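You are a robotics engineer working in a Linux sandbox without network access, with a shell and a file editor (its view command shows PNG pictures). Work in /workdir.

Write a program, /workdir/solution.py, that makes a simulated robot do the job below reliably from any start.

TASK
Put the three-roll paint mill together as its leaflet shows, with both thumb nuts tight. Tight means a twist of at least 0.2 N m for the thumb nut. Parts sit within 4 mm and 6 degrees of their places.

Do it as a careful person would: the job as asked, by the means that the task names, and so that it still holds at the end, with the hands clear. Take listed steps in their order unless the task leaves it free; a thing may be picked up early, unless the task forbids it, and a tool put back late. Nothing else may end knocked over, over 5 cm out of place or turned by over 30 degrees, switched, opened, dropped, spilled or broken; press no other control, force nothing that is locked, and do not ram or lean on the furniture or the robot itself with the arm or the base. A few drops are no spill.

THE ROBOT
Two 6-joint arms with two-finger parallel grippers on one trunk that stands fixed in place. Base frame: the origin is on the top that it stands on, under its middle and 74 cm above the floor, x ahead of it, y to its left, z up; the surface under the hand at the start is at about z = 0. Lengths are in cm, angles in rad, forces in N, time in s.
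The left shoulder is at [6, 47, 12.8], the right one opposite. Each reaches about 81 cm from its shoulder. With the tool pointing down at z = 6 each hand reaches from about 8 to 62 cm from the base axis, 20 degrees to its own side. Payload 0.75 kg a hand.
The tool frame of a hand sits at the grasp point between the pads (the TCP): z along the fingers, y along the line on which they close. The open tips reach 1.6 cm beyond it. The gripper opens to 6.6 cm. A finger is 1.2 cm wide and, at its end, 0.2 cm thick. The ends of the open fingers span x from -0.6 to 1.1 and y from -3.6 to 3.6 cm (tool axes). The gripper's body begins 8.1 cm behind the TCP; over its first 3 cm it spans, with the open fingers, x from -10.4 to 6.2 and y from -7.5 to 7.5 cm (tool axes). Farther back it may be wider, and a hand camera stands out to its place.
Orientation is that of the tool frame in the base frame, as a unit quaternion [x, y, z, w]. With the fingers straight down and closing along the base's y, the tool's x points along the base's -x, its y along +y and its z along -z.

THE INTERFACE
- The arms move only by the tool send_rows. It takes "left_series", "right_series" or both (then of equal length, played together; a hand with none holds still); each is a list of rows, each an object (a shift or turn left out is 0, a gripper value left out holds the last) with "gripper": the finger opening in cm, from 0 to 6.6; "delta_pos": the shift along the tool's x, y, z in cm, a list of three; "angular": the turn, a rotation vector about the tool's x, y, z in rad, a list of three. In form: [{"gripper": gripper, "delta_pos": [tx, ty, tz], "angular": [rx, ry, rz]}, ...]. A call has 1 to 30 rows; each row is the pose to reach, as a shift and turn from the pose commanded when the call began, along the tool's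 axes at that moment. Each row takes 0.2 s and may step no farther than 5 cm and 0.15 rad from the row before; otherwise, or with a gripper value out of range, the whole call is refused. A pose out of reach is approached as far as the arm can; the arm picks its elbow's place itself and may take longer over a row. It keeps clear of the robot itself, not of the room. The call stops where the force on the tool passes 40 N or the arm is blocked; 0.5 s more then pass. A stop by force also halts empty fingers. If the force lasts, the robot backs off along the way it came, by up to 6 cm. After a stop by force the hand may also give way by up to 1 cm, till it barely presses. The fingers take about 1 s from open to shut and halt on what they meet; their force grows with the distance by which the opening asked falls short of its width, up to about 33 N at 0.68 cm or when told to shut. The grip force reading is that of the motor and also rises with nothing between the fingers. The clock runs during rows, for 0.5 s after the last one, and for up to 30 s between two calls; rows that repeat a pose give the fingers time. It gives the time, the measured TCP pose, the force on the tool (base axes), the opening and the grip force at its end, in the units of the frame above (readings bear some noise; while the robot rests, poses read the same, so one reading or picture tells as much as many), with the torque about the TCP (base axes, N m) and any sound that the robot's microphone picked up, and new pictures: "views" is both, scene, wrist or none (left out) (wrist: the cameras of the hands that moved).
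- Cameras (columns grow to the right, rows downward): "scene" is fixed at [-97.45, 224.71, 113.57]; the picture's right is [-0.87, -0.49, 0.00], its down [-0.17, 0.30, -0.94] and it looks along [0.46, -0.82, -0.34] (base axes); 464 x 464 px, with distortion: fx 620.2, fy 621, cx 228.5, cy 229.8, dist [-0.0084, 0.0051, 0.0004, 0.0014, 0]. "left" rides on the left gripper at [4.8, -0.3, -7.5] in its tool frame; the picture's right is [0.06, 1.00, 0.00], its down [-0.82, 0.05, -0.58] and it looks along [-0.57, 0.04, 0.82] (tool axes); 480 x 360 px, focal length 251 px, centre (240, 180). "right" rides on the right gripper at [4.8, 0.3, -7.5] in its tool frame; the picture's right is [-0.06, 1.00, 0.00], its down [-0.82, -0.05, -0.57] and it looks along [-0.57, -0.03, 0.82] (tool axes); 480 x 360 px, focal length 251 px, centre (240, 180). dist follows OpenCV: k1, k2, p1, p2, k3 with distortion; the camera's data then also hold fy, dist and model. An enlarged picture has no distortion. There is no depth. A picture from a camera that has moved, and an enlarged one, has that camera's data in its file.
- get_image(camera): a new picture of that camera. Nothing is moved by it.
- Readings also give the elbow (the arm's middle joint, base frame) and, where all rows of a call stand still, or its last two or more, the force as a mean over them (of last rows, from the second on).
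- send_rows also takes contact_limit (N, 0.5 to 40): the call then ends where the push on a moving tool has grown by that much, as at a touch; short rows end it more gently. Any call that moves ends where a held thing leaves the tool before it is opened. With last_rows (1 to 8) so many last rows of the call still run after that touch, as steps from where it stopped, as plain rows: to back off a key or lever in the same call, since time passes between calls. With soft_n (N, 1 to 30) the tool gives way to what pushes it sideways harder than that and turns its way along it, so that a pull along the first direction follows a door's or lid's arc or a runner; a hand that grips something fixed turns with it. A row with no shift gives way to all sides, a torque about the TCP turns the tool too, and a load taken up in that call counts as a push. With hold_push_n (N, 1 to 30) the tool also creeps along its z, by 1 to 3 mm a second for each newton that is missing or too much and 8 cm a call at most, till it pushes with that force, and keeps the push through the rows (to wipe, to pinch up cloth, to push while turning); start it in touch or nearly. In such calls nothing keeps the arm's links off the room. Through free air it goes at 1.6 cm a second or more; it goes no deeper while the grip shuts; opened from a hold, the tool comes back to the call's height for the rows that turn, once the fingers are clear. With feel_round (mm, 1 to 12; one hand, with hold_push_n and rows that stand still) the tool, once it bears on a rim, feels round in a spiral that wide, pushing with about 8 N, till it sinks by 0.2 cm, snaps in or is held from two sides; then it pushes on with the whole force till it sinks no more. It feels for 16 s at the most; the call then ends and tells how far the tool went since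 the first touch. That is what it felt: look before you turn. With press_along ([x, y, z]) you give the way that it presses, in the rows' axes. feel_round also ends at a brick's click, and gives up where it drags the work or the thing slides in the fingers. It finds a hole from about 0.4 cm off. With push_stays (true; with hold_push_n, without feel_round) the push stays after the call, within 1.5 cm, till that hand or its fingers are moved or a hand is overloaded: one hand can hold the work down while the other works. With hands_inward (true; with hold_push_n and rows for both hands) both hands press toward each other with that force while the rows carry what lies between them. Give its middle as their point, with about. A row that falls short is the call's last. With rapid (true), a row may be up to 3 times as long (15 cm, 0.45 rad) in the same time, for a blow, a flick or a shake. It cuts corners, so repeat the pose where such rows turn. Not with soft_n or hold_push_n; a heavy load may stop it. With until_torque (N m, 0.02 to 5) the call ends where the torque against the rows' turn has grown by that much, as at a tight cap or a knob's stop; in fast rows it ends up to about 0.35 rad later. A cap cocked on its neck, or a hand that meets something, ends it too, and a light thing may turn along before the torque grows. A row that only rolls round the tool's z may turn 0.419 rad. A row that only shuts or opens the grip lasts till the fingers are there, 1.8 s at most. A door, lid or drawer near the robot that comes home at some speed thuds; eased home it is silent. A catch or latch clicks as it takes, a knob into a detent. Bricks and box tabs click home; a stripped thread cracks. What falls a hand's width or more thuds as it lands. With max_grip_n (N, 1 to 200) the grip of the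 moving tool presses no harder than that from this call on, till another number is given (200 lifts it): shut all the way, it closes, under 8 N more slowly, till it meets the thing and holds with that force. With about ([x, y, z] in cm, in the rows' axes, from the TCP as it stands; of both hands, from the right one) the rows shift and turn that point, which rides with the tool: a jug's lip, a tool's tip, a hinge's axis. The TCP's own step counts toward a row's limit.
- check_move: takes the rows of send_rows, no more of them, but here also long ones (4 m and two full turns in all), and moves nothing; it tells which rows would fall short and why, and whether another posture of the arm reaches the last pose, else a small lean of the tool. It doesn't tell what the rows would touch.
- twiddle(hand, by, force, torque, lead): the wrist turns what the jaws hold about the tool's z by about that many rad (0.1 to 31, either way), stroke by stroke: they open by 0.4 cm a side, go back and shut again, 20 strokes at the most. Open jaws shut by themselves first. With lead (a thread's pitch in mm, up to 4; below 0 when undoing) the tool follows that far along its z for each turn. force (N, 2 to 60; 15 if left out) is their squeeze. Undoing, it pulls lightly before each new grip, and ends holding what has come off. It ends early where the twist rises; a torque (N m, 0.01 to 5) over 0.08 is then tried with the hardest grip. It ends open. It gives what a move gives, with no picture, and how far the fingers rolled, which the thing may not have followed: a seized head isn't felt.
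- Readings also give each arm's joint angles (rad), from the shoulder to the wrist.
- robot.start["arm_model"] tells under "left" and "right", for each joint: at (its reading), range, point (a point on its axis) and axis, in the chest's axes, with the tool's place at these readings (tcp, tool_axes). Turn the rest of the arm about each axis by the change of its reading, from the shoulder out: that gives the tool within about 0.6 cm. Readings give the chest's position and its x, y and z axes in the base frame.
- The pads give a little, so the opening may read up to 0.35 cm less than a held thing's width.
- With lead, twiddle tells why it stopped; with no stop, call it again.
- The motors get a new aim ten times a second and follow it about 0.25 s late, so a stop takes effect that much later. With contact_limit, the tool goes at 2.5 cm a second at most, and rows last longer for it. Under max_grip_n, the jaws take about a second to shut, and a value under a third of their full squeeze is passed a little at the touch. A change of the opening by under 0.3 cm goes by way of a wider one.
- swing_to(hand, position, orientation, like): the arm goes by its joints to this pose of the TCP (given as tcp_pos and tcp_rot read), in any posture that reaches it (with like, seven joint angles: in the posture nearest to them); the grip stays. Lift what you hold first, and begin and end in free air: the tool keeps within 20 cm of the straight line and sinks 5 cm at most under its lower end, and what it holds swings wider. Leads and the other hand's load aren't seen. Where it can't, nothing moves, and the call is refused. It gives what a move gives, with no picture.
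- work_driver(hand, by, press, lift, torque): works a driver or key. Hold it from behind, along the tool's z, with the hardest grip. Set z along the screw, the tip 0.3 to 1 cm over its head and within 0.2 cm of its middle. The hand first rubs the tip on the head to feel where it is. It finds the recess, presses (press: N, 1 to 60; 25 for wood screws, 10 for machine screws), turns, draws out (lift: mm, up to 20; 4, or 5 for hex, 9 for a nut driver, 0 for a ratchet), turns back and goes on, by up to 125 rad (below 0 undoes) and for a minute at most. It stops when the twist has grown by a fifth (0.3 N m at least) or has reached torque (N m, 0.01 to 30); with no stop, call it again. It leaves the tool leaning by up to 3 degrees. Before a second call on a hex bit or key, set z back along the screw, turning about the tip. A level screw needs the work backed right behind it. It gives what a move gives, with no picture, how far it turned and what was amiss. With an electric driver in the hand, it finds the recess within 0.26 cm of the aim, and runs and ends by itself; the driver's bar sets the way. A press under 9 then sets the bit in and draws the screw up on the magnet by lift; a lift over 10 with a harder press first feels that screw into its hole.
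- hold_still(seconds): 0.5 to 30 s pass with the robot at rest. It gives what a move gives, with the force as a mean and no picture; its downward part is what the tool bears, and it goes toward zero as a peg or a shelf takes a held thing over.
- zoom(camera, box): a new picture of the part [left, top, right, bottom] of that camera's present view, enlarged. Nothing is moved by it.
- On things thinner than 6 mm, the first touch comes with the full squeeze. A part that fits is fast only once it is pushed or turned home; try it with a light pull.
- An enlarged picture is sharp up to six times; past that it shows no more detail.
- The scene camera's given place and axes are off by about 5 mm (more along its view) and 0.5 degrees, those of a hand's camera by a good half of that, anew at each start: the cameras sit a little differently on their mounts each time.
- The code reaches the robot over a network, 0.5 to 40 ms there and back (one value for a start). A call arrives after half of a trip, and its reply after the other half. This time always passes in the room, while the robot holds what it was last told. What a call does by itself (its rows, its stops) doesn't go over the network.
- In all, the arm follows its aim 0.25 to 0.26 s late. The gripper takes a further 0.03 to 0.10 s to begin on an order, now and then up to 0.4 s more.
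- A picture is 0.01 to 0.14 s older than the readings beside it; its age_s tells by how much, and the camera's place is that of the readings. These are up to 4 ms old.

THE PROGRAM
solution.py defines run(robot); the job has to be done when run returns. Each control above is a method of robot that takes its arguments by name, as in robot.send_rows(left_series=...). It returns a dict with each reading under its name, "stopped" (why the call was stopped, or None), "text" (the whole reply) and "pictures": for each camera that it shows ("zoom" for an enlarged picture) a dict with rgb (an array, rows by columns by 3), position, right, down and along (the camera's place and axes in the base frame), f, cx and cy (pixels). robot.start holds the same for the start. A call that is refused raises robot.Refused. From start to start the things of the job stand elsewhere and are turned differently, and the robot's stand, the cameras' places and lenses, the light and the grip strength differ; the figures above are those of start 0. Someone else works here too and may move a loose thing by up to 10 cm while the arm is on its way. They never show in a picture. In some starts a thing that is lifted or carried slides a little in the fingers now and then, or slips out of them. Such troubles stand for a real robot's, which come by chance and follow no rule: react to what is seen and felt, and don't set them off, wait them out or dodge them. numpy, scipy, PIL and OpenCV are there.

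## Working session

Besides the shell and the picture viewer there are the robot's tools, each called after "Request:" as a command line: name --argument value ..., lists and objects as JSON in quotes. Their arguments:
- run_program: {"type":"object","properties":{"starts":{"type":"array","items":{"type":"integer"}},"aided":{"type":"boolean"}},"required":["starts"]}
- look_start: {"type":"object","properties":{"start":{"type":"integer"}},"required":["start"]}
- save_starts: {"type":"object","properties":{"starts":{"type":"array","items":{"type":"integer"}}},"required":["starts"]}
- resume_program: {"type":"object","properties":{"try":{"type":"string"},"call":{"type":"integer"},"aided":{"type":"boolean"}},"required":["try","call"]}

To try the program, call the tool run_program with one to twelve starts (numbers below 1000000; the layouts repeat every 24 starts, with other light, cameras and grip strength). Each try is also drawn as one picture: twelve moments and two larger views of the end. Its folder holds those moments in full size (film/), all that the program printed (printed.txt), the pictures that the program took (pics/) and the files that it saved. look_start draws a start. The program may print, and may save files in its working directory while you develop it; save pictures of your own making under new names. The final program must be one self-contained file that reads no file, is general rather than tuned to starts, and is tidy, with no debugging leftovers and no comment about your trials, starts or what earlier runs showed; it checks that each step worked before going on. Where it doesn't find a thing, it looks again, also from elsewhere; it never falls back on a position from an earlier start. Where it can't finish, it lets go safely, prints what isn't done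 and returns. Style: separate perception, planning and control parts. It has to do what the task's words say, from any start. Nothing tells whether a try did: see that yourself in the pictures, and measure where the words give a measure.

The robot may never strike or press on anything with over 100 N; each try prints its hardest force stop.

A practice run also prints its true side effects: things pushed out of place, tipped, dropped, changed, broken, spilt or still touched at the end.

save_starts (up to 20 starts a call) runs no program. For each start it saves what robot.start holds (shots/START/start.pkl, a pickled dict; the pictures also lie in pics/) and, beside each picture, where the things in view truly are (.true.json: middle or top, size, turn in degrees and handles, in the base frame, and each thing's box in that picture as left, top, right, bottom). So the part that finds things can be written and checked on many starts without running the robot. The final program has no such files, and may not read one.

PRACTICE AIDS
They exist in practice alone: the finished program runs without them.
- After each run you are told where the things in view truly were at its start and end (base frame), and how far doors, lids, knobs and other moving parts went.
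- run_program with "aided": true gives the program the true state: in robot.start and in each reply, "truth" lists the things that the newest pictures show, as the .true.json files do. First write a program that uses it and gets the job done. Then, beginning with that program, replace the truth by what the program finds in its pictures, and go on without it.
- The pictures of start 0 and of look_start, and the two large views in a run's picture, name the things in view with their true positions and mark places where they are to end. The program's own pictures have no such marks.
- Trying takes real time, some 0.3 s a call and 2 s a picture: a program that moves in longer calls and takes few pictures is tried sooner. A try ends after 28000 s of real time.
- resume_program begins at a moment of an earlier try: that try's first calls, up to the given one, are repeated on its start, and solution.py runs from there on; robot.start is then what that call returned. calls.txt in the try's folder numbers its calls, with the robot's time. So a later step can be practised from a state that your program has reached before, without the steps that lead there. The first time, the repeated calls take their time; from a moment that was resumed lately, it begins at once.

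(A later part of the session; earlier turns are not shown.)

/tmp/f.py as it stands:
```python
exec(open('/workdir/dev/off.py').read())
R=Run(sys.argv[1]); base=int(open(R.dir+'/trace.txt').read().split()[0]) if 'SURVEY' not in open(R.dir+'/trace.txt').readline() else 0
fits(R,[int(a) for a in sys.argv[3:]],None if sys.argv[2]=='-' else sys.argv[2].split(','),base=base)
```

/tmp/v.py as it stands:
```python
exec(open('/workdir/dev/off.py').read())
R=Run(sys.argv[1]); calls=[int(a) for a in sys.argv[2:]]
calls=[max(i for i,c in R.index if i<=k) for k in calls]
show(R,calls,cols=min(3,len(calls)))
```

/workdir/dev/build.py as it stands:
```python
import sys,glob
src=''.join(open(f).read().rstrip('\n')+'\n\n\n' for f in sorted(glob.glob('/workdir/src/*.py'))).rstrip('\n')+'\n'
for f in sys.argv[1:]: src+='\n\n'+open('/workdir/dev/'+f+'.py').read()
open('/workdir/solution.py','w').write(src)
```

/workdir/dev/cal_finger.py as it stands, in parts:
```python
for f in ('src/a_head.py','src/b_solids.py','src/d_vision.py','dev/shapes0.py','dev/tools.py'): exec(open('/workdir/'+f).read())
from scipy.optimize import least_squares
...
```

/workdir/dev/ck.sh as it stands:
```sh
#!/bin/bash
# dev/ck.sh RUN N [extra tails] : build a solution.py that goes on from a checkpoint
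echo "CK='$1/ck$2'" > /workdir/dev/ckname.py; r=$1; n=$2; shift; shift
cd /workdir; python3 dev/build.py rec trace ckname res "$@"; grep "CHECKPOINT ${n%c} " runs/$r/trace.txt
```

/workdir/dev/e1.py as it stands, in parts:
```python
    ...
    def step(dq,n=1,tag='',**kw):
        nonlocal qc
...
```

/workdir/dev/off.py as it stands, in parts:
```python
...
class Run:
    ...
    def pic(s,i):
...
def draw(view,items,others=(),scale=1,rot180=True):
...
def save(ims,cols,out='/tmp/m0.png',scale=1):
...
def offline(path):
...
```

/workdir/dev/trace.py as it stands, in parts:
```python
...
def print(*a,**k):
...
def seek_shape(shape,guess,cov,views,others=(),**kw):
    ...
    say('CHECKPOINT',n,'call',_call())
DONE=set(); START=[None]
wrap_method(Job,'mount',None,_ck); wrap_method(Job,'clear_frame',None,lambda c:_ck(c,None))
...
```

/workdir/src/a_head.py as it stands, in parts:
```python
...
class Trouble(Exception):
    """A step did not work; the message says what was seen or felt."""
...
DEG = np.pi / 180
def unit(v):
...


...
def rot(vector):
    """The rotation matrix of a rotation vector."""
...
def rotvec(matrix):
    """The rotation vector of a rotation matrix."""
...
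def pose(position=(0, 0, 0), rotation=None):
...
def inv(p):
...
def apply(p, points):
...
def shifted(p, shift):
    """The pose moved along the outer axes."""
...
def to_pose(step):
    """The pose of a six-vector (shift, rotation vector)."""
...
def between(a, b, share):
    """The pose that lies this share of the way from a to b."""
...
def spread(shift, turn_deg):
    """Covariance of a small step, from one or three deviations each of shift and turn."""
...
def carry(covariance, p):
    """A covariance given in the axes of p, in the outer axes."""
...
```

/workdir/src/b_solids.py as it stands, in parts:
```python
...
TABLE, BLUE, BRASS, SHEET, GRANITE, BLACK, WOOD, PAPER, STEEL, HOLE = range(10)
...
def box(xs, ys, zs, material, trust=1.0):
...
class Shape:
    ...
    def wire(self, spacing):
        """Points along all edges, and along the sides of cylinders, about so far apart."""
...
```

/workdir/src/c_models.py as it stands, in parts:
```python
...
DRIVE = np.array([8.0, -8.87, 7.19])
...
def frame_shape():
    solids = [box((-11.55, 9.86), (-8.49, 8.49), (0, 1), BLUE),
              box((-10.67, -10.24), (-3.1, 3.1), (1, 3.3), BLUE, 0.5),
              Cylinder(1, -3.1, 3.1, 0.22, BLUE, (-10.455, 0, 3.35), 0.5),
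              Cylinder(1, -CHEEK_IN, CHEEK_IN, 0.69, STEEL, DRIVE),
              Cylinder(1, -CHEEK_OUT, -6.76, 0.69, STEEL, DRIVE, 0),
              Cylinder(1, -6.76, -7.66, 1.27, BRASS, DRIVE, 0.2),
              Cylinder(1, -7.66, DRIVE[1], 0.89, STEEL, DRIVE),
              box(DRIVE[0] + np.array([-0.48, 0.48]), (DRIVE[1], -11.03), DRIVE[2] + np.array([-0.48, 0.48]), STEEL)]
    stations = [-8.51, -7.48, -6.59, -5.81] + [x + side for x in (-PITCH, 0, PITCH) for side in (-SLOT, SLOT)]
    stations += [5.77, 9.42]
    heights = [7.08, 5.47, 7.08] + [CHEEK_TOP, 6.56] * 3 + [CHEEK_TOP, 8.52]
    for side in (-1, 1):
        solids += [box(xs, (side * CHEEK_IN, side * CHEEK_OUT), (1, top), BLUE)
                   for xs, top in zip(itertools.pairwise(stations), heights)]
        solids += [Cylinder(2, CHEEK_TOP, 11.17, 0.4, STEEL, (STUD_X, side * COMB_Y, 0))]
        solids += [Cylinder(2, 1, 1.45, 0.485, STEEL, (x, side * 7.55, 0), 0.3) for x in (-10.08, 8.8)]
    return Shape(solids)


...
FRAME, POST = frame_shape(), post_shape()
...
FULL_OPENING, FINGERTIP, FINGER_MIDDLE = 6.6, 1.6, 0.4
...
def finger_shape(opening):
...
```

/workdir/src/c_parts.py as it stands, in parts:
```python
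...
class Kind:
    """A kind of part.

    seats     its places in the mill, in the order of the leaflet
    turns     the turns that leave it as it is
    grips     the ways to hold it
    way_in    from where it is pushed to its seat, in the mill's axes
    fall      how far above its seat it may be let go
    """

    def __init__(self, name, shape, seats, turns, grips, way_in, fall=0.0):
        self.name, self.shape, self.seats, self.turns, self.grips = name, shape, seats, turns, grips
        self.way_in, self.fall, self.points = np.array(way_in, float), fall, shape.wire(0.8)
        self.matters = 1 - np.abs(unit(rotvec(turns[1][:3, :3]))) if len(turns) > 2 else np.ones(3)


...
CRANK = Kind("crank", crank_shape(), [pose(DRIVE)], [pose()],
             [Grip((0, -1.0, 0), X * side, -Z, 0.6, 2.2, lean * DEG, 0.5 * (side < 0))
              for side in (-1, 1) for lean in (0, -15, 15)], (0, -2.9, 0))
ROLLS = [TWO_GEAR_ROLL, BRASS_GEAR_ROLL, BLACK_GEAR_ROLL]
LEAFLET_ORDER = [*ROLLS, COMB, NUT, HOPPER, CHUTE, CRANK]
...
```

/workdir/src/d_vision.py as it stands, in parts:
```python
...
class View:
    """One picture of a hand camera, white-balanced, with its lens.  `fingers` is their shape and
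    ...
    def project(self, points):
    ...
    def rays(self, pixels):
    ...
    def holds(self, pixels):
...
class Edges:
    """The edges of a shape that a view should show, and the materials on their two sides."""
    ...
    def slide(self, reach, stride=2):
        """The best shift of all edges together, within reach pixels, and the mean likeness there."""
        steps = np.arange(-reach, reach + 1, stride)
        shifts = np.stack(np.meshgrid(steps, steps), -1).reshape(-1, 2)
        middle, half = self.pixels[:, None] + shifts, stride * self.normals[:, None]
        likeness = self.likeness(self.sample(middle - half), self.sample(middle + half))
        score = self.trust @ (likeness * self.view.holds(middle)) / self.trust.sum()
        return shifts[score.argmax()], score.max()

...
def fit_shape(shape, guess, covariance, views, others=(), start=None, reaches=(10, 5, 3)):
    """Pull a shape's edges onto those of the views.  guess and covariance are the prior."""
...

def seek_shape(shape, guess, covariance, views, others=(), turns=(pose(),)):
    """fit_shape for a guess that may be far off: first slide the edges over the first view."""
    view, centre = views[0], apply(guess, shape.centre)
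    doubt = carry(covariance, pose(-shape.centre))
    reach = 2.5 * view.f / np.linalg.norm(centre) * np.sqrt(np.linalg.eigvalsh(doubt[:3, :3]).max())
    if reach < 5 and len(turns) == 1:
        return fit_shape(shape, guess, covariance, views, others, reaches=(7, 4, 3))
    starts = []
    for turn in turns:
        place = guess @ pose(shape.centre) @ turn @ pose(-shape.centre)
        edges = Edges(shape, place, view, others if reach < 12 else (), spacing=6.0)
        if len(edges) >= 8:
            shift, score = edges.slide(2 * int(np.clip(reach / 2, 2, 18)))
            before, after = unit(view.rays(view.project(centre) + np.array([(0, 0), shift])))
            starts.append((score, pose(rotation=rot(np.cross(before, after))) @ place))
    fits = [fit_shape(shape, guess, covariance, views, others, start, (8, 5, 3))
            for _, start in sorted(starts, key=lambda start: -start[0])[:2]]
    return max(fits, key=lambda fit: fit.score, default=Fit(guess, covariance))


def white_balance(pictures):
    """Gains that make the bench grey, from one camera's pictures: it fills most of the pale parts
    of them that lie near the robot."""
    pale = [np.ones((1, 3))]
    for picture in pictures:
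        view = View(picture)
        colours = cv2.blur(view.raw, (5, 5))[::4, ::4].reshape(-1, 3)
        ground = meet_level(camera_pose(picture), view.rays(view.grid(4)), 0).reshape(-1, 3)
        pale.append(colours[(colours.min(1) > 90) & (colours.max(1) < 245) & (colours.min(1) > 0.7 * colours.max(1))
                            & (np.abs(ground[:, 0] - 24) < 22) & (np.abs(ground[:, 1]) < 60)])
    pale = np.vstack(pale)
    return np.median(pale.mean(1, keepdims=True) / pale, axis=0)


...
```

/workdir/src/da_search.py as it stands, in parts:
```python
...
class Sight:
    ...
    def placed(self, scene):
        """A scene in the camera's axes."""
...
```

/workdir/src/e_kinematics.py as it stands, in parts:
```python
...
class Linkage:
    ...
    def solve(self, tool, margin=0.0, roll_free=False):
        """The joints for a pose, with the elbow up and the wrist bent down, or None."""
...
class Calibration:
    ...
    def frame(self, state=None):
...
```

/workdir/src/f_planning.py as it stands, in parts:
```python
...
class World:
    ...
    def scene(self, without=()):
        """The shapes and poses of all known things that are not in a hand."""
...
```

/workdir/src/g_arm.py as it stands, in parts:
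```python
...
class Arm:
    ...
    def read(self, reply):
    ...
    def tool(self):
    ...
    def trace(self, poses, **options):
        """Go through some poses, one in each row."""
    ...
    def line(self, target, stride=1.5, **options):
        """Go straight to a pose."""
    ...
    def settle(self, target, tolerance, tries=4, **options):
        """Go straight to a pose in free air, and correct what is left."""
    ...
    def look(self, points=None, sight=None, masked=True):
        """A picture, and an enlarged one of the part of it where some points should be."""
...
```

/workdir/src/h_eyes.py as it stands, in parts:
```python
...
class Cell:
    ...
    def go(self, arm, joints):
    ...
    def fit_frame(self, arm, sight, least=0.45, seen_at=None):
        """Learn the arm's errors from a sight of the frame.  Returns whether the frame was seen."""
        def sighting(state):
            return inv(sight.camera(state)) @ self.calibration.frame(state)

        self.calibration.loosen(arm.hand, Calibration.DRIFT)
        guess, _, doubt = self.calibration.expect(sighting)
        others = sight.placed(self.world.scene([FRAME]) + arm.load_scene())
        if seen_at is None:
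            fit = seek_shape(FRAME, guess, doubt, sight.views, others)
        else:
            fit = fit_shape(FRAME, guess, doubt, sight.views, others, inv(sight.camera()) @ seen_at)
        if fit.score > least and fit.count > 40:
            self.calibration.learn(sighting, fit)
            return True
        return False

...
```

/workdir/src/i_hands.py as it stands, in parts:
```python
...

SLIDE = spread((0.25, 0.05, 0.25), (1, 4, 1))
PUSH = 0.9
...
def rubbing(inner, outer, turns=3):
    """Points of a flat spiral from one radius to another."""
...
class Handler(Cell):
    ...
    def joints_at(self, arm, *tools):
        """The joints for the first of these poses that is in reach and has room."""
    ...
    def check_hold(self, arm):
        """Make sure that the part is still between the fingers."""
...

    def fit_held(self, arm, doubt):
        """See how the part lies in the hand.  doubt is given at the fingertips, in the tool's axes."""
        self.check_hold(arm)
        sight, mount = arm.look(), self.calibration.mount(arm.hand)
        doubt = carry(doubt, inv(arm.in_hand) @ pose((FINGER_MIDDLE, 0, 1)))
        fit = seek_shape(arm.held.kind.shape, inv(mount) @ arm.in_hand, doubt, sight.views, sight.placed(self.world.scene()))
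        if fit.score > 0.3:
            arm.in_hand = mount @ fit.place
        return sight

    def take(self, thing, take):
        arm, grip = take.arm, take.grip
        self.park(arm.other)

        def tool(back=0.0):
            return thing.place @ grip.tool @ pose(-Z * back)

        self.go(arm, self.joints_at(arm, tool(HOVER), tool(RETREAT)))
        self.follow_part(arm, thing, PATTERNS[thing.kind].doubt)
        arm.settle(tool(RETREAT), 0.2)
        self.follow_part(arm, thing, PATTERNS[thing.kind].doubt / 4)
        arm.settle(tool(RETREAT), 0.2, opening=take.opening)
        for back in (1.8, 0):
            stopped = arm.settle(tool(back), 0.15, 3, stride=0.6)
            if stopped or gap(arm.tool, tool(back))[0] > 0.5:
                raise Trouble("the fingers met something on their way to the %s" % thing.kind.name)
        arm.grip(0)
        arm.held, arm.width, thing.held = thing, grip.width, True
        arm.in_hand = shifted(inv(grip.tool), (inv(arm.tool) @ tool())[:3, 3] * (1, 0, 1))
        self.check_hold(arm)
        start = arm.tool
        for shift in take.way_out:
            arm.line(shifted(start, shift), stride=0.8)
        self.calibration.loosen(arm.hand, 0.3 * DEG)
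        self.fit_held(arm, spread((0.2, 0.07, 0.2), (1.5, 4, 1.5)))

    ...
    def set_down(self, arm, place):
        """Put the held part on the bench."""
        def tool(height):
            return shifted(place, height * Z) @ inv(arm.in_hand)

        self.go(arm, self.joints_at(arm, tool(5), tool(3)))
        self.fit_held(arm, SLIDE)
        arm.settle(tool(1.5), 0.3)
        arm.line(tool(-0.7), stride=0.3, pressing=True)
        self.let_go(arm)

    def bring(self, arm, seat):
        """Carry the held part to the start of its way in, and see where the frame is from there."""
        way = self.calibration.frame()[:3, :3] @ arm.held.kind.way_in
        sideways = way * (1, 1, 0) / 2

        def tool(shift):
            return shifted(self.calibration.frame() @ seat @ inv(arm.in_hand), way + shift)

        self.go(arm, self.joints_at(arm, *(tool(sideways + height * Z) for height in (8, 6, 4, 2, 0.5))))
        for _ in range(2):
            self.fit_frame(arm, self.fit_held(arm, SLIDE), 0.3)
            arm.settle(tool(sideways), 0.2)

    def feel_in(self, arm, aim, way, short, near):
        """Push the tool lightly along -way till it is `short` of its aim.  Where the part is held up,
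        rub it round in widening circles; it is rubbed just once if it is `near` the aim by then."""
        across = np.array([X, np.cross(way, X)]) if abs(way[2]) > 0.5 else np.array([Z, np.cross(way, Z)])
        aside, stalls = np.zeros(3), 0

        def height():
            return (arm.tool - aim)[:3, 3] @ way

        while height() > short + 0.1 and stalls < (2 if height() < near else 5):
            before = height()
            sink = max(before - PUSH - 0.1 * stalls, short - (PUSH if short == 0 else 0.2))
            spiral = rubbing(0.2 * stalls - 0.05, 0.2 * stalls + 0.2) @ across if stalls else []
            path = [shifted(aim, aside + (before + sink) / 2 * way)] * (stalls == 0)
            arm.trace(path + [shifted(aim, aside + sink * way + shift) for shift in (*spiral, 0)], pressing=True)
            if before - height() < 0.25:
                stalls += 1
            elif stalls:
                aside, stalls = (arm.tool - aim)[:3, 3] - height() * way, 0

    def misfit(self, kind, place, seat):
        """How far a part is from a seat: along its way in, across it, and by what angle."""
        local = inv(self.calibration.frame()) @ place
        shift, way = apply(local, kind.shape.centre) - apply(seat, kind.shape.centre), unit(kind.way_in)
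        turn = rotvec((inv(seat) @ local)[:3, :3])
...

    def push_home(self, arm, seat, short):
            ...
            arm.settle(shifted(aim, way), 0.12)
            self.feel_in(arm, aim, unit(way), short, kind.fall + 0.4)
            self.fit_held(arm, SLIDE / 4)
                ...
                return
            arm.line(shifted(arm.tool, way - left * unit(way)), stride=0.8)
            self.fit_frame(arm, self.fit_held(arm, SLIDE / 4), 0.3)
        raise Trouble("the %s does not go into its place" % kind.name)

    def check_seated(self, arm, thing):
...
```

View /tmp/m0.png

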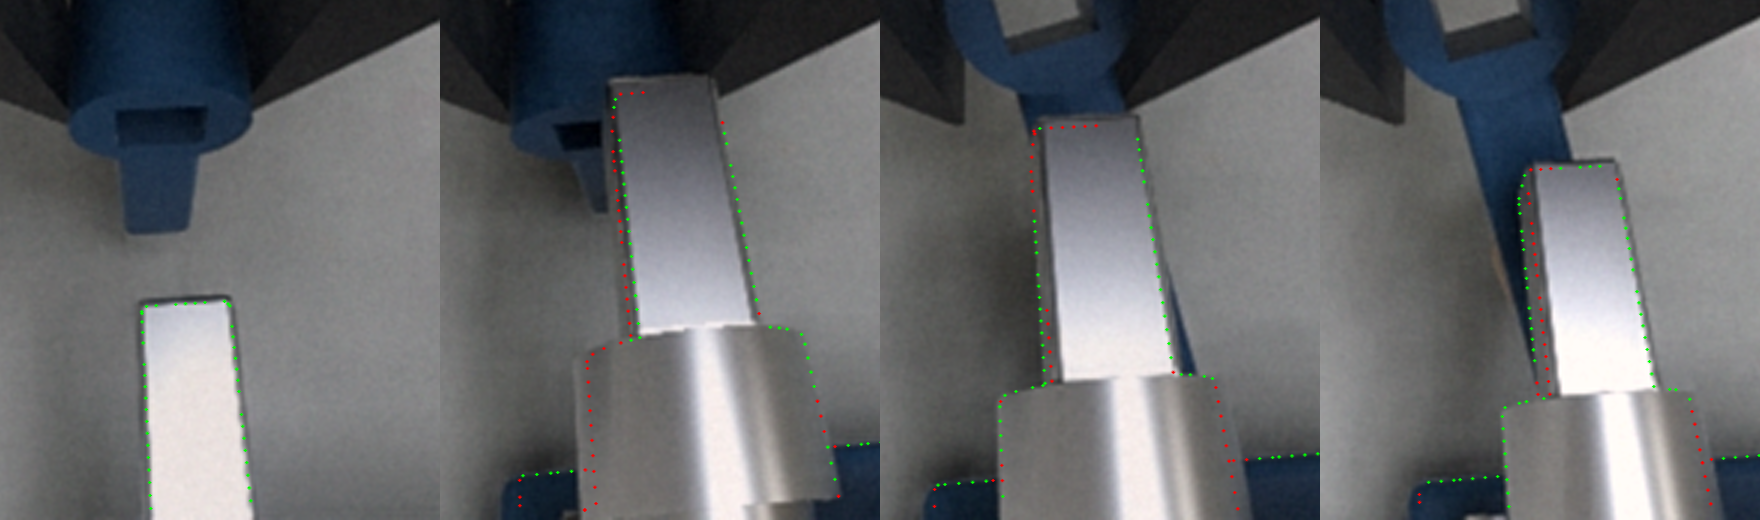

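```bash
cd /workdir; cat > /tmp/t1.py <<'E'
exec(open('/workdir/dev/off.py').read())
c=offline('029_start1/ck5')
def jac(L,q):
    T=L.tool(q); return np.column_stack([np.r_[(L.tool(q+1e-5*e)-T)[:3,3]/100,rotvec(L.tool(q+1e-5*e)[:3,:3]@T[:3,:3].T)]/1e-5 for e in np.eye(6)])
A=[];B=[]
for name in ('027_start1','029_start1'):
  R=Run(name)
  for arm in c.arms:
    L=arm.linkage; h=arm.hand; prev=None
    for n,kw,r in R.log:
        if n!='send_rows' or h+'_series' not in kw: continue
        q=L.signs*np.delete(r[h+'_joint angles'],2); tau=jac(L,q).T@np.r_[r[h+'_wrist_force'],r[h+'_wrist_torque']]
        row=kw[h+'_series'][-1]; step=np.r_[row.get('delta_pos',[0,0,0]),row.get('angular',[0,0,0])]
        if prev is not None and not r['stopped'] and 0.2<np.linalg.norm(step[:3])<2.5 and np.linalg.norm(step[3:])<0.05:
            qc=L.solve(L.tool(prev[0])@to_pose(step))
            if qc is not None: A.append(qc-q); B.append(tau-prev[1])
        prev=(q,tau)
A=np.array(A);B=np.array(B); print(len(A))
for j in range(6):
    a,b=A[:,j],B[:,j]; print(j,'lag sd %.1f mrad'%(a.std()*1e3),'tau sd %.2f'%b.std(),'K %.0f..%.0f'%(-(a@b)/(a@a),-(b@b)/(a@b)),'corr %.2f'%np.corrcoef(a,b)[0,1])
E
python3 /tmp/t1.py
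```

```text
680
0 lag sd 7.5 mrad tau sd 0.62 K 49..139 corr -0.59
1 lag sd 15.8 mrad tau sd 2.24 K 85..270 corr -0.52
2 lag sd 9.3 mrad tau sd 2.47 K 196..353 corr -0.73
3 lag sd 4.1 mrad tau sd 0.27 K 18..238 corr -0.27
4 lag sd 7.0 mrad tau sd 1.71 K 33..1688 corr -0.12
5 lag sd 5.3 mrad tau sd 0.08 K 8..27 corr -0.54
```

```bash
cd /workdir; python3 - <<'E'
p='src/i_hands.py'; s=open(p).read()
a=s.index("    def bring(self"); b=s.index("    def misfit(")
s=s[:a]+'''    def bring(self, arm, seat):
        """Carry the held part to the start of its way in, and see where the frame is on the way."""
        kind = arm.held.kind

        def tool(shift):
            return self.calibration.frame() @ shifted(seat, shift) @ inv(arm.in_hand)

        lookouts = kind.detour[:1] or [kind.way_in + height * Z for height in (8, 6, 4, 2, 1)]
        self.go(arm, self.joints_at(arm, *map(tool, lookouts)))
        self.review(arm, SLIDE)
        for shift in kind.detour[1:]:
            arm.line(tool(shift))
        arm.settle(tool(kind.way_in), 0.2)
        self.review(arm, SLIDE)

    def feel_in(self, arm, aim, way, short, rubs):
        """Push the tool lightly along -way till it is `short` of its aim.  Where the part is held
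        up, rub it round in widening circles, as often as `rubs` allows for the height that is left."""
        across = np.array([X, np.cross(way, X)]) if abs(way[2]) > 0.5 else np.array([Z, np.cross(way, Z)])
        spot, bias, stalls = np.zeros(2), np.zeros(2), 0
        height = (arm.tool - aim)[:3, 3] @ way
        while height > short + 0.1 and stalls <= rubs(height):
            sink = max(height - PUSH - 0.1 * stalls, short - (0.2 if short else PUSH))
            rub = rubbing(0.15 * stalls, 0.15 * stalls + 0.25) if stalls else []
            path = [shifted(aim, (spot + bias + shift) @ across + sink * way) for shift in (*rub, 0)]
            arm.trace([between(arm.tool, path[0], 0.5)] + path, pressing=True)
            before, height, aside = height, (arm.tool - aim)[:3, 3] @ way, across @ (arm.tool - aim)[:3, 3]
            if np.linalg.norm(aside) > 1.1:
                return
            if before - height < 0.25:
                bias, stalls = (bias + spot - aside).clip(-0.8, 0.8), stalls + 1
            elif stalls:
                spot, bias, stalls = aside, np.zeros(2), 0

'''+s[b:]
s=s.replace("self.feel_in(arm, aim, unit(way), short, kind.fall + 0.4)","self.feel_in(arm, aim, unit(way), short, lambda height: 1 if height < kind.fall + 0.4 else 3)")
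s=s.replace('''            arm.line(shifted(arm.tool, way - left * unit(way)), stride=0.8)
            self.fit_frame(arm, self.fit_held(arm, SLIDE / 4), 0.3)
''','''            arm.line(shifted(arm.tool, way - left * unit(way)), stride=0.8)
            arm.settle(shifted(aim, way), 0.2)
            self.review(arm, SLIDE)
''')
s=s.replace("self.fit_frame(arm, self.fit_held(arm, SLIDE / 4), 0.3)","self.review(arm, SLIDE / 4)")
a=s.index("    def fit_held(self"); b=s.index("    def take(")
s=s[:a]+'''    def fit_held(self, arm, doubt):
        """See how the part lies in the hand.  doubt is given at the fingertips, in the tool's axes.
        Returns the sight, and whether the part was made out in it."""
        self.check_hold(arm)
        sight, mount, shape = arm.look(), self.calibration.mount(arm.hand), arm.held.kind.shape
        tips, others = pose((FINGER_MIDDLE, 0, 1)), sight.placed(self.world.scene())

        def fit_at(pivot, doubt):
            in_hand = tips @ pose(rotation=rot(Y * pivot * DEG)) @ inv(tips) @ arm.in_hand
            return seek_shape(shape, inv(mount) @ in_hand, carry(doubt, inv(in_hand) @ tips), sight.views, others)

        fit = fit_at(0, doubt)
        if fit.score < 0.45:
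            slid = max((fit_at(pivot, FAR_SLIDE) for pivot in range(-48, 49, 12)), key=lambda fit: fit.score)
            fit = slid if slid.score > max(0.45, fit.score + 0.15) and slid.count > 0.6 * fit.count else fit
        if fit.score > 0.3:
            arm.in_hand = mount @ fit.place
        return sight, fit.score > 0.3

    def review(self, arm, doubt):
        """See anew where the held part and the frame are."""
        sight, seen = self.fit_held(arm, doubt)
        if not seen:
            raise Trouble("the %s does not show in the hand as it was taken" % arm.held.kind.name)
        self.fit_frame(arm, sight, 0.3)

'''+s[b:]
s=s.replace('''        arm.settle(tool(1.5), 0.3)
        arm.line(tool(-0.7), stride=0.3, pressing=True)
''','''        arm.settle(tool(2), 0.3)
        self.feel_in(arm, tool(0), Z, -3, lambda height: 0)
''')
s=s.replace("SLIDE = spread((0.25, 0.05, 0.25), (1, 4, 1))","SLIDE, FAR_SLIDE = spread((0.25, 0.05, 0.25), (1, 4, 1)), spread((0.7, 0.1, 0.7), (5, 6, 5))")
open(p,'w').write(s)
p='src/c_parts.py'; s=open(p).read()
s=s.replace("""    fall      how far above its seat it may be let go
""","""    fall      how far above its seat it may be let go
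    detour    the shifts from its seat by which it comes there, if not from straight above
""")
s=s.replace("way_in, fall=0.0):","way_in, fall=0.0, detour=()):").replace("""self.way_in, self.fall, self.points = np.array(way_in, float), fall, shape.wire(0.8)""","""self.way_in, self.fall, self.detour, self.points = np.array(way_in, float), fall, detour, shape.wire(0.8)""")
s=s.replace("for lean in (0, -15, 15)], (0, -2.9, 0))","for lean in (0, -15, 15)], (0, -2.9, 0),\n             detour=[(0, 5, 10), (0, -4.4, 10), (0, -4.4, 0)])")
open(p,'w').write(s)
p='src/c_models.py'; s=open(p).read()
s=s.replace("""box(DRIVE[0] + np.array([-0.48, 0.48]), (DRIVE[1], -11.03), DRIVE[2] + np.array([-0.48, 0.48]), STEEL)]""","""box(DRIVE[0] + np.array([-0.48, 0.48]), (DRIVE[1], -11.06), DRIVE[2] + np.array([-0.48, 0.48]), STEEL, 0.3)]""")
open(p,'w').write(s)
p='src/h_eyes.py'; s=open(p).read()
s=s.replace("fit.count > 40","fit.count > 55")
open(p,'w').write(s)
p='dev/trace.py'; s=open(p).read()
s=s.replace("DONE=set();","Job.ATTEMPTS=3\nDONE=set();")
open(p,'w').write(s)
E
dev/ck.sh 029_start1 9
```

```text
989 CHECKPOINT 9 call 989
```

Request:
resume_program --try "029_start1" --call 989 --aided true

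```text
start 1: the program ran to its end; ended at 1557 s after 64 calls; force stops 0; side effects: none; picture: runs/030_start1/film.png
truly, at the start (base frame, cm): two-gear roll middle [34.9, 17.5, 3.4], turned -90.0 degrees; brass-gear roll middle [19.3, 17.3, 2.3], turned -128.0 degrees; black-gear roll middle [42.1, 17.8, 3.4], turned -90.0 degrees; bearing comb middle [20.3, -22.7, 1.9], turned 158.0 degrees; bearing comb middle [16.7, 4.8, 1.9], turned 65.0 degrees; steel hopper middle [35.7, -43.5, 2.0], turned 171.0 degrees; steel apron chute middle [53.7, -36.2, 0.9], turned 120.0 degrees; roll mill crank middle [33.4, -34.0, 5.1], turned 90.0 degrees; thumb nut middle [22.0, -37.4, 0.8], turned 43.0 degrees; thumb nut middle [17.1, -6.7, 0.8], turned -86.0 degrees; leaflet middle [57.7, -3.4, 13.3], turned -88.0 degrees; piston middle [32.4, 32.5, 4.1], turned -90.0 degrees; palm knob middle [23.9, 34.0, 1.2], turned 90.0 degrees; steel barrel middle [33.4, 40.5, 3.1], turned -90.0 degrees; brass screw cap middle [24.4, 41.0, 0.8], turned 90.0 degrees
truly, at the end (base frame, cm): two-gear roll middle [33.4, -4.0, 7.3], turned -90.0 degrees; brass-gear roll middle [37.5, -4.6, 7.3], turned -90.0 degrees; black-gear roll middle [29.3, -3.3, 7.3], turned -90.0 degrees; bearing comb middle [33.4, 1.7, 9.8], turned -90.0 degrees; bearing comb middle [33.5, -9.5, 9.8], turned -90.0 degrees; steel hopper middle [35.6, -3.9, 11.5], turned -90.0 degrees; steel apron chute middle [23.4, -4.0, 4.9], turned -90.0 degrees; roll mill crank middle [41.4, -15.2, 5.1], turned 102.0 degrees; thumb nut middle [31.4, -9.6, 11.3], turned -53.0 degrees; thumb nut middle [31.3, 1.6, 11.3], turned -3.0 degrees; steel barrel middle [33.4, 40.5, 3.1], turned -90.0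 degrees; brass screw cap middle [24.4, 41.0, 0.8], turned 90.0 degrees; piston middle [32.4, 32.5, 4.1], turned -90.0 degrees; palm knob middle [23.9, 34.0, 1.2], turned 90.0 degrees; leaflet middle [59.7, 53.0, 13.3], turned -90.0 degrees; tube socket middle [40.9, 72.0, 2.1], turned -90.0 degrees
999 Trouble: the crank does not show where it was
1053 cpu 2
```

```bash
cd /workdir; head -70 runs/030_start1/trace.txt | cut -c1-140
```

```text
989 CHECKPOINT 9 call 989
989 CHECKPOINT 9 call 989
995   refind crank True m0.45 [ 32.33 -33.69   5.06] y89 moved 0.2 true [33.4, -34.0, 5.1] y90 t90
995 TAKE crank right slant 0 at [ 0.  -1.  -0.6] open 4.2 cost 0.7 out [[-0.0, -2.9, -0.0], [-0.0, -2.9, 5.0]]
999    measure s0.24 n202 d[ 0.05 -0.7   0.04] [-0.  -0.   0.1] a0.40 [ 32.38 -34.39   5.1 ] y89 true [33.4, -34.0, 5.1] y90 t90
999 >>> Trouble: the crank does not show where it was
1007   refind crank True m0.45 [ 32.35 -33.74   5.03] y89 moved 0.1 true [33.4, -34.0, 5.1] y90 t90
1007 TAKE crank right slant 0 at [ 0.  -1.  -0.6] open 4.2 cost 0.7 out [[-0.0, -2.9, -0.0], [-0.0, -2.9, 5.0]]
1011    measure s0.64 n138 d[ 0.02 -0.16  0.02] [0.2 0.4 0.1] a0.78 [ 32.37 -33.89   5.05] y89 true [33.4, -34.0, 5.1] y90 t90
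1014    measure s0.61 n128 d[-0.07  0.    0.02] [0.1 0.  0.1] a0.78 [ 32.3  -33.89   5.07] y89 true [33.4, -34.0, 5.1] y90 t90
1023    held s0.77 n68 d[ 0.02 -0.11 -0.03] [-0.3 -0.5 -0.1] w 2.08 [ 31.94 -37.02   9.81] y89 true [33.0, -37.1, 9.9] y177 t90
1023  SEAT short 0.0
1026    held s0.67 n69 d[-0.   -0.   -0.01] [ 0. -0.  0.] w 2.08 [ 40.86 -10.28  14.61] y89 true [41.5, -10.2, 14.7] y-106 t88
1026    frame True s0.73 n152 d[0.01 0.1  0.26] [ 0.2 -0.4  0.1]
1031    held s0.70 n52 d[ 0.01 -0.15  0.35] [-7.5 -0.   0.1] w 2.08 [ 40.73 -18.29   5.51] y89 true [41.5, -17.8, 5.5] y-116 t90
1031    frame True s0.82 n95 d[ 0.03 -0.15 -0.08] [-0.2  0.  -0.1]
1034     push [-0.02 -1.93  0.  ] -> [-0.04 -2.13 -0.07] [-4.9, -6.6, -2.6]
1035     push [-0.01 -1.23  0.  ] -> [-0.08 -1.39 -0.09] [-5.5, -6.4, -2.7]
1036     push [-0.   -0.49  0.  ] -> [ 0.06 -1.17 -0.13] [-8.6, -11.7, 2.0]
1038     rub [-0.08 -0.16  0.13] -> [ 0.06 -0.91 -0.06] [4.0, -0.6, 1.2]
1039     push [ 0.07 -0.01 -0.06] -> [ 0.04 -0.85 -0.02] [-12.5, -14.1, 2.9]
1041     rub [ 0.1   0.15 -0.09] -> [ 0.06 -0.3  -0.06] [3.3, 0.3, 2.5]
1042     push [ 0.07  0.6  -0.06] -> [ 0.07  0.03 -0.05] [-8.6, -11.2, 3.3]
1043    held s0.91 n26 d[-0.    0.   -0.12] [ 2.4  0.  -0. ] w 2.08 [ 40.77 -15.27   4.98] y89 true [41.5, -15.1, 5.1] y88 t92
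1043    misfit left 0.02 across 0.17 angle 1.6
1050    frame True s0.65 n106 d[-0.1   0.04 -0.06] [ 0.1  0.2 -0.1]
1052    measure s0.58 n196 d[ 0.03 -0.1  -0.09] [-1.6  0.2 -0.1] a1.00 [ 40.75 -15.35   5.05] y89 true [41.4, -15.2, 5.1] y102 t90
1052    misfit left 0.10 across 0.10 angle 1.6
1052 >>> In place: crank
1053 >>> cpu 2
```

```bash
cd /workdir; cat > /tmp/t1.py <<'E'
exec(open('/workdir/dev/off.py').read())
R=Run('030_start1'); shapes={k.name:k.shape for k in LEAFLET_ORDER}; shapes.update(frame=FRAME,post=POST); ims=[]
for i,t,n in R.notes:
    if t=='fit' and n['tag2']!='frame' and i+989 in (999,1014,1023,1026,1031,1052):
        k=n['call']+n['nviews']-1
        v=View(R.pic(k),n['gains'],(finger_shape(round(n['opening'],1)),inv(n['mount'])))
        if n['nviews']==1: im=draw(v,[(CRANK.shape,n['place'])],[(shapes[a],p) for a,p in n['others']],scale=3)[450:810,480:960]
        else: im=draw(v,[(CRANK.shape,n['place'])],[(shapes[a],p) for a,p in n['others']])
        ims.append(np.ascontiguousarray(im))
save(ims,3)
E
python3 /tmp/t1.py
```

```text
(no output)
```

View /tmp/m0.png

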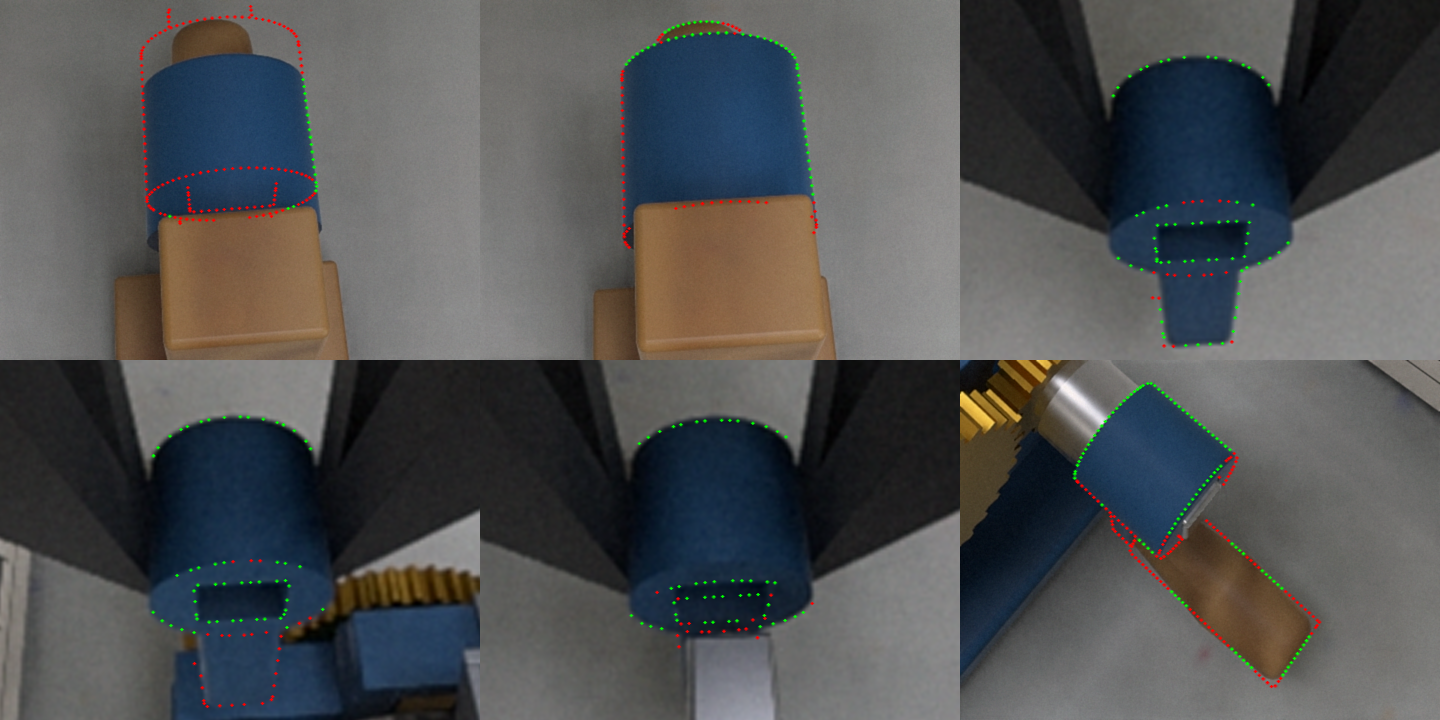

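```bash
cd /workdir; python3 - <<'E'
p='src/d_vision.py'; s=open(p).read()
a=s.index("def seek_shape("); b=s.index("def white_balance")
s=s[:a]+'''def seek_shape(shape, guess, covariance, views, others=()):
    """fit_shape for a guess that may be far off: it also tries sliding the edges over the first view."""
    view, centre = views[0], apply(guess, shape.centre)
    doubt = carry(covariance, pose(-shape.centre))
    reach = 2.5 * view.f / np.linalg.norm(centre) * np.sqrt(np.linalg.eigvalsh(doubt[:3, :3]).max())
    near = fit_shape(shape, guess, covariance, views, others, reaches=(7, 4, 3))
    edges = Edges(shape, guess, view, others if reach < 12 else (), spacing=6.0)
    if reach < 5 or len(edges) < 8:
        return near
    shift, _ = edges.slide(2 * int(np.clip(reach / 2, 2, 18)))
    before, after = unit(view.rays(view.project(centre) + np.array([(0, 0), shift])))
    far = fit_shape(shape, guess, covariance, views, others, pose(rotation=rot(np.cross(before, after))) @ guess, (8, 5, 3))
    return far if far.score > near.score + 0.02 else near


'''+s[b:]
s=s.replace('''"""The best shift of all edges together, within reach pixels, and the mean likeness there."""''','''"""The best shift of all edges together, within reach pixels."""''')
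s=s.replace('''        score = self.trust @ (likeness * self.view.holds(middle)) / self.trust.sum()
        return shifts[score.argmax()], score.max()''','''        return shifts[(self.trust @ (likeness * self.view.holds(middle))).argmax()]''').replace("shift, _ = edges.slide","shift = edges.slide")
open(p,'w').write(s)
E
grep -n "turns=" src/*.py; python3 dev/build.py rec trace
cp /tmp/f.py /tmp/v.py dev/
```

```text
src/i_hands.py:12:def rubbing(inner, outer, turns=3):
```

Request:
run_program --starts '[0,2,5,9]' --aided true

```text
start 0: the program ran to its end; ended at 568 s after 361 calls; force stops 0; side effects: rm nut0 is still touched; picture: runs/031_start0/film.png
truly, at the start (base frame, cm): two-gear roll middle [34.9, 17.5, 3.4], turned -90.0 degrees; brass-gear roll middle [16.3, 6.5, 2.3], turned -59.0 degrees; black-gear roll middle [20.3, 23.2, 2.0], turned -116.0 degrees; bearing comb middle [14.8, -24.5, 1.9], turned -96.0 degrees; bearing comb middle [46.4, -25.5, 1.9], turned -5.0 degrees; steel hopper middle [33.6, -22.6, 2.0], turned -108.0 degrees; steel apron chute middle [45.0, -43.0, 0.9], turned 86.0 degrees; roll mill crank middle [33.4, -34.0, 5.1], turned 90.0 degrees; thumb nut middle [49.7, -2.7, 0.8], turned 137.0 degrees; thumb nut middle [25.7, -23.3, 0.8], turned 88.0 degrees; piston middle [32.4, 32.5, 4.1], turned -90.0 degrees; palm knob middle [23.9, 34.0, 1.2], turned 90.0 degrees; steel barrel middle [33.4, 40.5, 3.1], turned -90.0 degrees; leaflet middle [64.8, -10.5, 13.3], turned -90.0 degrees; brass screw cap middle [24.4, 41.0, 0.8], turned 90.0 degrees
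truly, at the end (base frame, cm): two-gear roll middle [33.4, -4.1, 7.3], turned -90.0 degrees; brass-gear roll middle [37.5, -4.6, 7.3], turned -90.0 degrees; black-gear roll middle [29.3, -3.4, 7.3], turned -90.0 degrees; bearing comb middle [33.4, -9.7, 9.8], turned -90.0 degrees; bearing comb middle [33.4, 1.5, 9.8], turned -90.0 degrees; steel hopper middle [33.6, -22.6, 2.0], turned -108.0 degrees; steel apron chute middle [45.0, -43.0, 0.9], turned 86.0 degrees; roll mill crank middle [33.4, -34.0, 5.1], turned 90.0 degrees; thumb nut middle [49.7, -1.4, 9.3], turned 143.0 degrees; leaflet middle [64.8, -10.5, 13.3], turned -90.0 degrees; piston middle [32.4, 32.5, 4.1], turned -90.0 degrees; palm knob middle [23.9, 34.0, 1.2], turned 90.0 degrees; steel barrel middle [33.4, 40.5, 3.1], turned -90.0 degrees
360 Trouble: there is no free way for the left arm
361      ~~~~^^^^^^^
  File "solution.py", line 2057, in run
    Job(robot).assemble()
    ~~~~~~~~~~~~~~~~~~~^^
  File "solution.py", line 2044, in assemble
    self.finish()
    ~~~~~~~~~~~^^
  File "solution.py", line 2050, in finish
    self.persist(self.mount, kind, seat)
    ~~~~~~~~~~~~^^^^^^^^^^^^^^^^^^^^^^^^
  File "solution.py", line 2038, in persist
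    self.recover()
    ~~~~~~~~~~~~^^
  File "solution.py", line 2028, in recover
    self.set_down(arm, transfer.place)
    ~~~~~~~~~~~~~^^^^^^^^^^^^^^^^^^^^^
  File "solution.py", line 2114, in g
    r=f(self,*a,**k)
  File "solution.py", line 1824, in set_down
    self.go(arm, self.joints_at(arm, tool(5), tool(3)))
    ~~~~~~~^^^^^^^^^^^^^^^^^^^^^^^^^^^^^^^^^^^^^^^^^^^^
  File "solution.py", line 1559, in go
    raise Trouble("there is no free way for the %s arm" % arm.hand)
<run_path>.Trouble: there is no free way for the left arm

361 cpu 42

start 2: the program ran to its end; ended at 434 s after 275 calls; force stops 0; side effects: none; picture: runs/031_start2/film.png
truly, at the start (base frame, cm): two-gear roll middle [18.5, 6.6, 2.3], turned 95.0 degrees; brass-gear roll middle [50.7, 13.1, 2.3], turned 169.0 degrees; black-gear roll middle [17.1, -8.4, 2.5], turned 7.0 degrees; bearing comb middle [20.2, -57.0, 1.9], turned -118.0 degrees; bearing comb middle [40.2, -49.8, 1.9], turned -146.0 degrees; steel hopper middle [47.8, -26.7, 2.0], turned 64.0 degrees; steel apron chute middle [9.8, -21.8, 0.9], turned -92.0 degrees; roll mill crank middle [33.4, -44.0, 5.1], turned 90.0 degrees; thumb nut middle [22.2, -34.3, 0.8], turned 135.0 degrees; thumb nut middle [39.6, -36.8, 0.8], turned -167.0 degrees; leaflet middle [59.8, 43.0, 13.3], turned -90.0 degrees; tube socket middle [40.9, 62.0, 2.1], turned -90.0 degrees; steel barrel middle [33.4, 30.5, 3.1], turned -90.0 degrees; yoke middle [33.4, 62.8, 1.6], turned -90.0 degrees; brass screw cap middle [24.4, 31.0, 0.8], turned 90.0 degrees; piston middle [32.4, 22.5, 4.1], turned -90.0 degrees
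truly, at the end (base frame, cm): two-gear roll middle [33.4, -14.0, 8.1], turned -90.0 degrees; brass-gear roll middle [50.7, 13.1, 2.3], turned 169.0 degrees; black-gear roll middle [17.1, -8.4, 2.5], turned 7.0 degrees; bearing comb middle [20.2, -57.0, 1.9], turned -118.0 degrees; bearing comb middle [40.2, -49.8, 1.9], turned -146.0 degrees; steel hopper middle [47.8, -26.7, 2.0], turned 64.0 degrees; steel apron chute middle [9.8, -21.8, 0.9], turned -92.0 degrees; roll mill crank middle [33.4, -44.0, 5.1], turned 90.0 degrees; thumb nut middle [22.2, -34.3, 0.8], turned 135.0 degrees; brass nozzle middle [23.9, 59.2, 2.9], turned -90.0 degrees; steel barrel middle [33.4, 30.5, 3.1], turned -90.0 degrees; leaflet middle [64.4, -17.4, 13.3], turned -90.0 degrees; yoke middle [33.4, 62.8, 1.6], turned -90.0 degrees; leaflet middle [59.8, 43.0, 13.3], turned -90.0 degrees; brass screw cap middle [24.4, 31.0, 0.8], turned 90.0 degrees; piston middle [32.4, 22.5, 4.1], turned -90.0 degrees
155 Trouble: the two-gear roll does not sit in its place
214 Trouble: the two-gear roll does not sit in its place
273 Trouble: the two-gear roll does not sit in its place
275 lution.py", line 2057, in run
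    Job(robot).assemble()
    ~~~~~~~~~~~~~~~~~~~^^
  File "solution.py", line 2044, in assemble
    self.finish()
    ~~~~~~~~~~~^^
  File "solution.py", line 2050, in finish
    self.persist(self.mount, kind, seat)
    ~~~~~~~~~~~~^^^^^^^^^^^^^^^^^^^^^^^^
  File "solution.py", line 2035, in persist
    return step(*arguments)
  File "solution.py", line 2114, in g
    r=f(self,*a,**k)
  File "solution.py", line 2007, in mount
    self.seat(transfer.take.arm, transfer)
    ~~~~~~~~~^^^^^^^^^^^^^^^^^^^^^^^^^^^^^
  File "solution.py", line 2114, in g
    r=f(self,*a,**k)
  File "solution.py", line 1912, in seat
    self.check_seated(arm, thing)
    ~~~~~~~~~~~~~~~~~^^^^^^^^^^^^
  File "solution.py", line 1901, in check_seated
    raise Trouble("the %s does not sit in its place" % thing.kind.name)
<run_path>.Trouble: the two-gear roll does not sit in its place

275 cpu 37

start 5: the program ran to its end; ended at 1261 s after 750 calls; force stops 0; side effects: none; picture: runs/031_start5/film.png
truly, at the start (base frame, cm): two-gear roll middle [34.9, 17.5, 3.4], turned -90.0 degrees; brass-gear roll middle [11.7, -1.2, 2.3], turned -100.0 degrees; black-gear roll middle [52.6, 14.2, 2.0], turned -78.0 degrees; bearing comb middle [18.4, -24.6, 1.9], turned -74.0 degrees; bearing comb middle [47.4, -30.8, 1.9], turned 32.0 degrees; steel hopper middle [45.1, -18.9, 2.0], turned 164.0 degrees; steel apron chute middle [34.0, -40.9, 0.9], turned -120.0 degrees; roll mill crank middle [33.4, -34.0, 5.1], turned 90.0 degrees; thumb nut middle [27.8, -23.8, 0.8], turned 115.0 degrees; thumb nut middle [32.8, -17.5, 0.8], turned -47.0 degrees; steel barrel middle [33.4, 40.5, 3.1], turned -90.0 degrees; leaflet middle [59.7, 53.0, 13.3], turned -90.0 degrees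; piston middle [32.4, 32.5, 4.1], turned -90.0 degrees; brass screw cap middle [24.4, 41.0, 0.8], turned 90.0 degrees; palm knob middle [23.9, 34.0, 1.2], turned 90.0 degrees; tube socket middle [40.9, 72.0, 2.1], turned -90.0 degrees
truly, at the end (base frame, cm): two-gear roll middle [33.4, -4.0, 7.3], turned -90.0 degrees; brass-gear roll middle [37.5, -4.5, 7.3], turned -90.0 degrees; black-gear roll middle [29.3, -3.6, 7.3], turned -90.0 degrees; bearing comb middle [33.3, 1.5, 9.8], turned -90.0 degrees; bearing comb middle [33.4, -9.7, 9.8], turned -90.0 degrees; steel hopper middle [35.6, -4.0, 11.5], turned 90.0 degrees; steel apron chute middle [23.4, -4.1, 4.9], turned -90.0 degrees; roll mill crank middle [41.4, -15.2, 5.1], turned 87.0 degrees; thumb nut middle [31.4, -9.6, 11.3], turned 23.0 degrees; thumb nut middle [31.3, 1.6, 11.3], turned 75.0 degrees; steel barrel middle [33.4, 40.5, 3.1], turned -90.0 degrees; brass screw cap middle [24.4, 41.0, 0.8], turned 90.0 degrees; piston middle [32.4, 32.5, 4.1], turned -90.0 degrees; palm knob middle [23.9, 34.0, 1.2], turned 90.0 degrees; leaflet middle [59.7, 53.0, 13.3], turned -90.0 degrees
639 Trouble: the fingers read 0.4 cm, which is not the apron chute
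750 cpu 55

start 9: the program ran to its end; ended at 1169 s after 703 calls; force stops 0; side effects: none; picture: runs/031_start9/film.png
truly, at the start (base frame, cm): two-gear roll middle [34.9, 17.5, 3.4], turned -90.0 degrees; brass-gear roll middle [23.1, 7.5, 2.3], turned 17.0 degrees; black-gear roll middle [42.1, 17.8, 3.4], turned -90.0 degrees; bearing comb middle [31.4, -24.5, 1.9], turned 21.0 degrees; bearing comb middle [5.9, -15.6, 1.9], turned 174.0 degrees; steel hopper middle [44.7, -30.4, 2.0], turned -67.0 degrees; steel apron chute middle [21.5, -42.5, 0.9], turned 156.0 degrees; roll mill crank middle [33.4, -34.0, 5.1], turned 90.0 degrees; thumb nut middle [24.4, -33.0, 0.8], turned 122.0 degrees; thumb nut middle [17.7, -0.9, 0.8], turned 166.0 degrees; steel barrel middle [33.4, 40.5, 3.1], turned -90.0 degrees; brass screw cap middle [24.4, 41.0, 0.8], turned 90.0 degrees; piston middle [32.4, 32.5, 4.1], turned -90.0 degrees; palm knob middle [23.9, 34.0, 1.2], turned 90.0 degrees; brass nozzle middle [23.9, 69.2, 2.9], turned -90.0 degrees; leaflet middle [59.8, 53.0, 13.3], turned -90.0 degrees
truly, at the end (base frame, cm): two-gear roll middle [33.4, -4.1, 7.3], turned -90.0 degrees; brass-gear roll middle [37.5, -4.4, 7.3], turned -90.0 degrees; black-gear roll middle [29.3, -3.6, 7.3], turned -90.0 degrees; bearing comb middle [33.4, 1.6, 9.8], turned -90.0 degrees; bearing comb middle [33.4, -9.6, 9.8], turned -89.0 degrees; steel hopper middle [35.6, -4.0, 11.5], turned -90.0 degrees; steel apron chute middle [21.5, -42.5, 0.9], turned 156.0 degrees; roll mill crank middle [33.4, -34.0, 5.1], turned 90.0 degrees; thumb nut middle [31.3, -9.6, 11.3], turned -64.0 degrees; thumb nut middle [31.3, 1.6, 11.3], turned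 176.0 degrees; steel barrel middle [33.4, 40.5, 3.1], turned -90.0 degrees; brass screw cap middle [24.4, 41.0, 0.8], turned 90.0 degrees; piston middle [32.4, 32.5, 4.1], turned -90.0 degrees; palm knob middle [23.9, 34.0, 1.2], turned 90.0 degrees; leaflet middle [59.8, 53.0, 13.3], turned -90.0 degrees
635 Trouble: the fingers met something on their way to the apron chute
665 Trouble: the fingers met something on their way to the apron chute
695 Trouble: the fingers met something on their way to the apron chute
703 e 2173, in run
    START[0]=robot.start; _run(robot)
                          ~~~~^^^^^^^
  File "solution.py", line 2057, in run
    Job(robot).assemble()
    ~~~~~~~~~~~~~~~~~~~^^
  File "solution.py", line 2044, in assemble
    self.finish()
    ~~~~~~~~~~~^^
  File "solution.py", line 2050, in finish
    self.persist(self.mount, kind, seat)
    ~~~~~~~~~~~~^^^^^^^^^^^^^^^^^^^^^^^^
  File "solution.py", line 2035, in persist
    return step(*arguments)
  File "solution.py", line 2114, in g
    r=f(self,*a,**k)
  File "solution.py", line 2006, in mount
    self.take(thing, transfer.take)
    ~~~~~~~~~^^^^^^^^^^^^^^^^^^^^^^
  File "solution.py", line 2114, in g
    r=f(self,*a,**k)
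  File "solution.py", line 1788, in take
    raise Trouble("the fingers met something on their way to the %s" % thing.kind.name)
<run_path>.Trouble: the fingers met something on their way to the apron chute

703 cpu 59
```

```bash
cd /workdir; ls runs | tail -5
```

```text
030_start1
031_start0
031_start2
031_start5
031_start9
```

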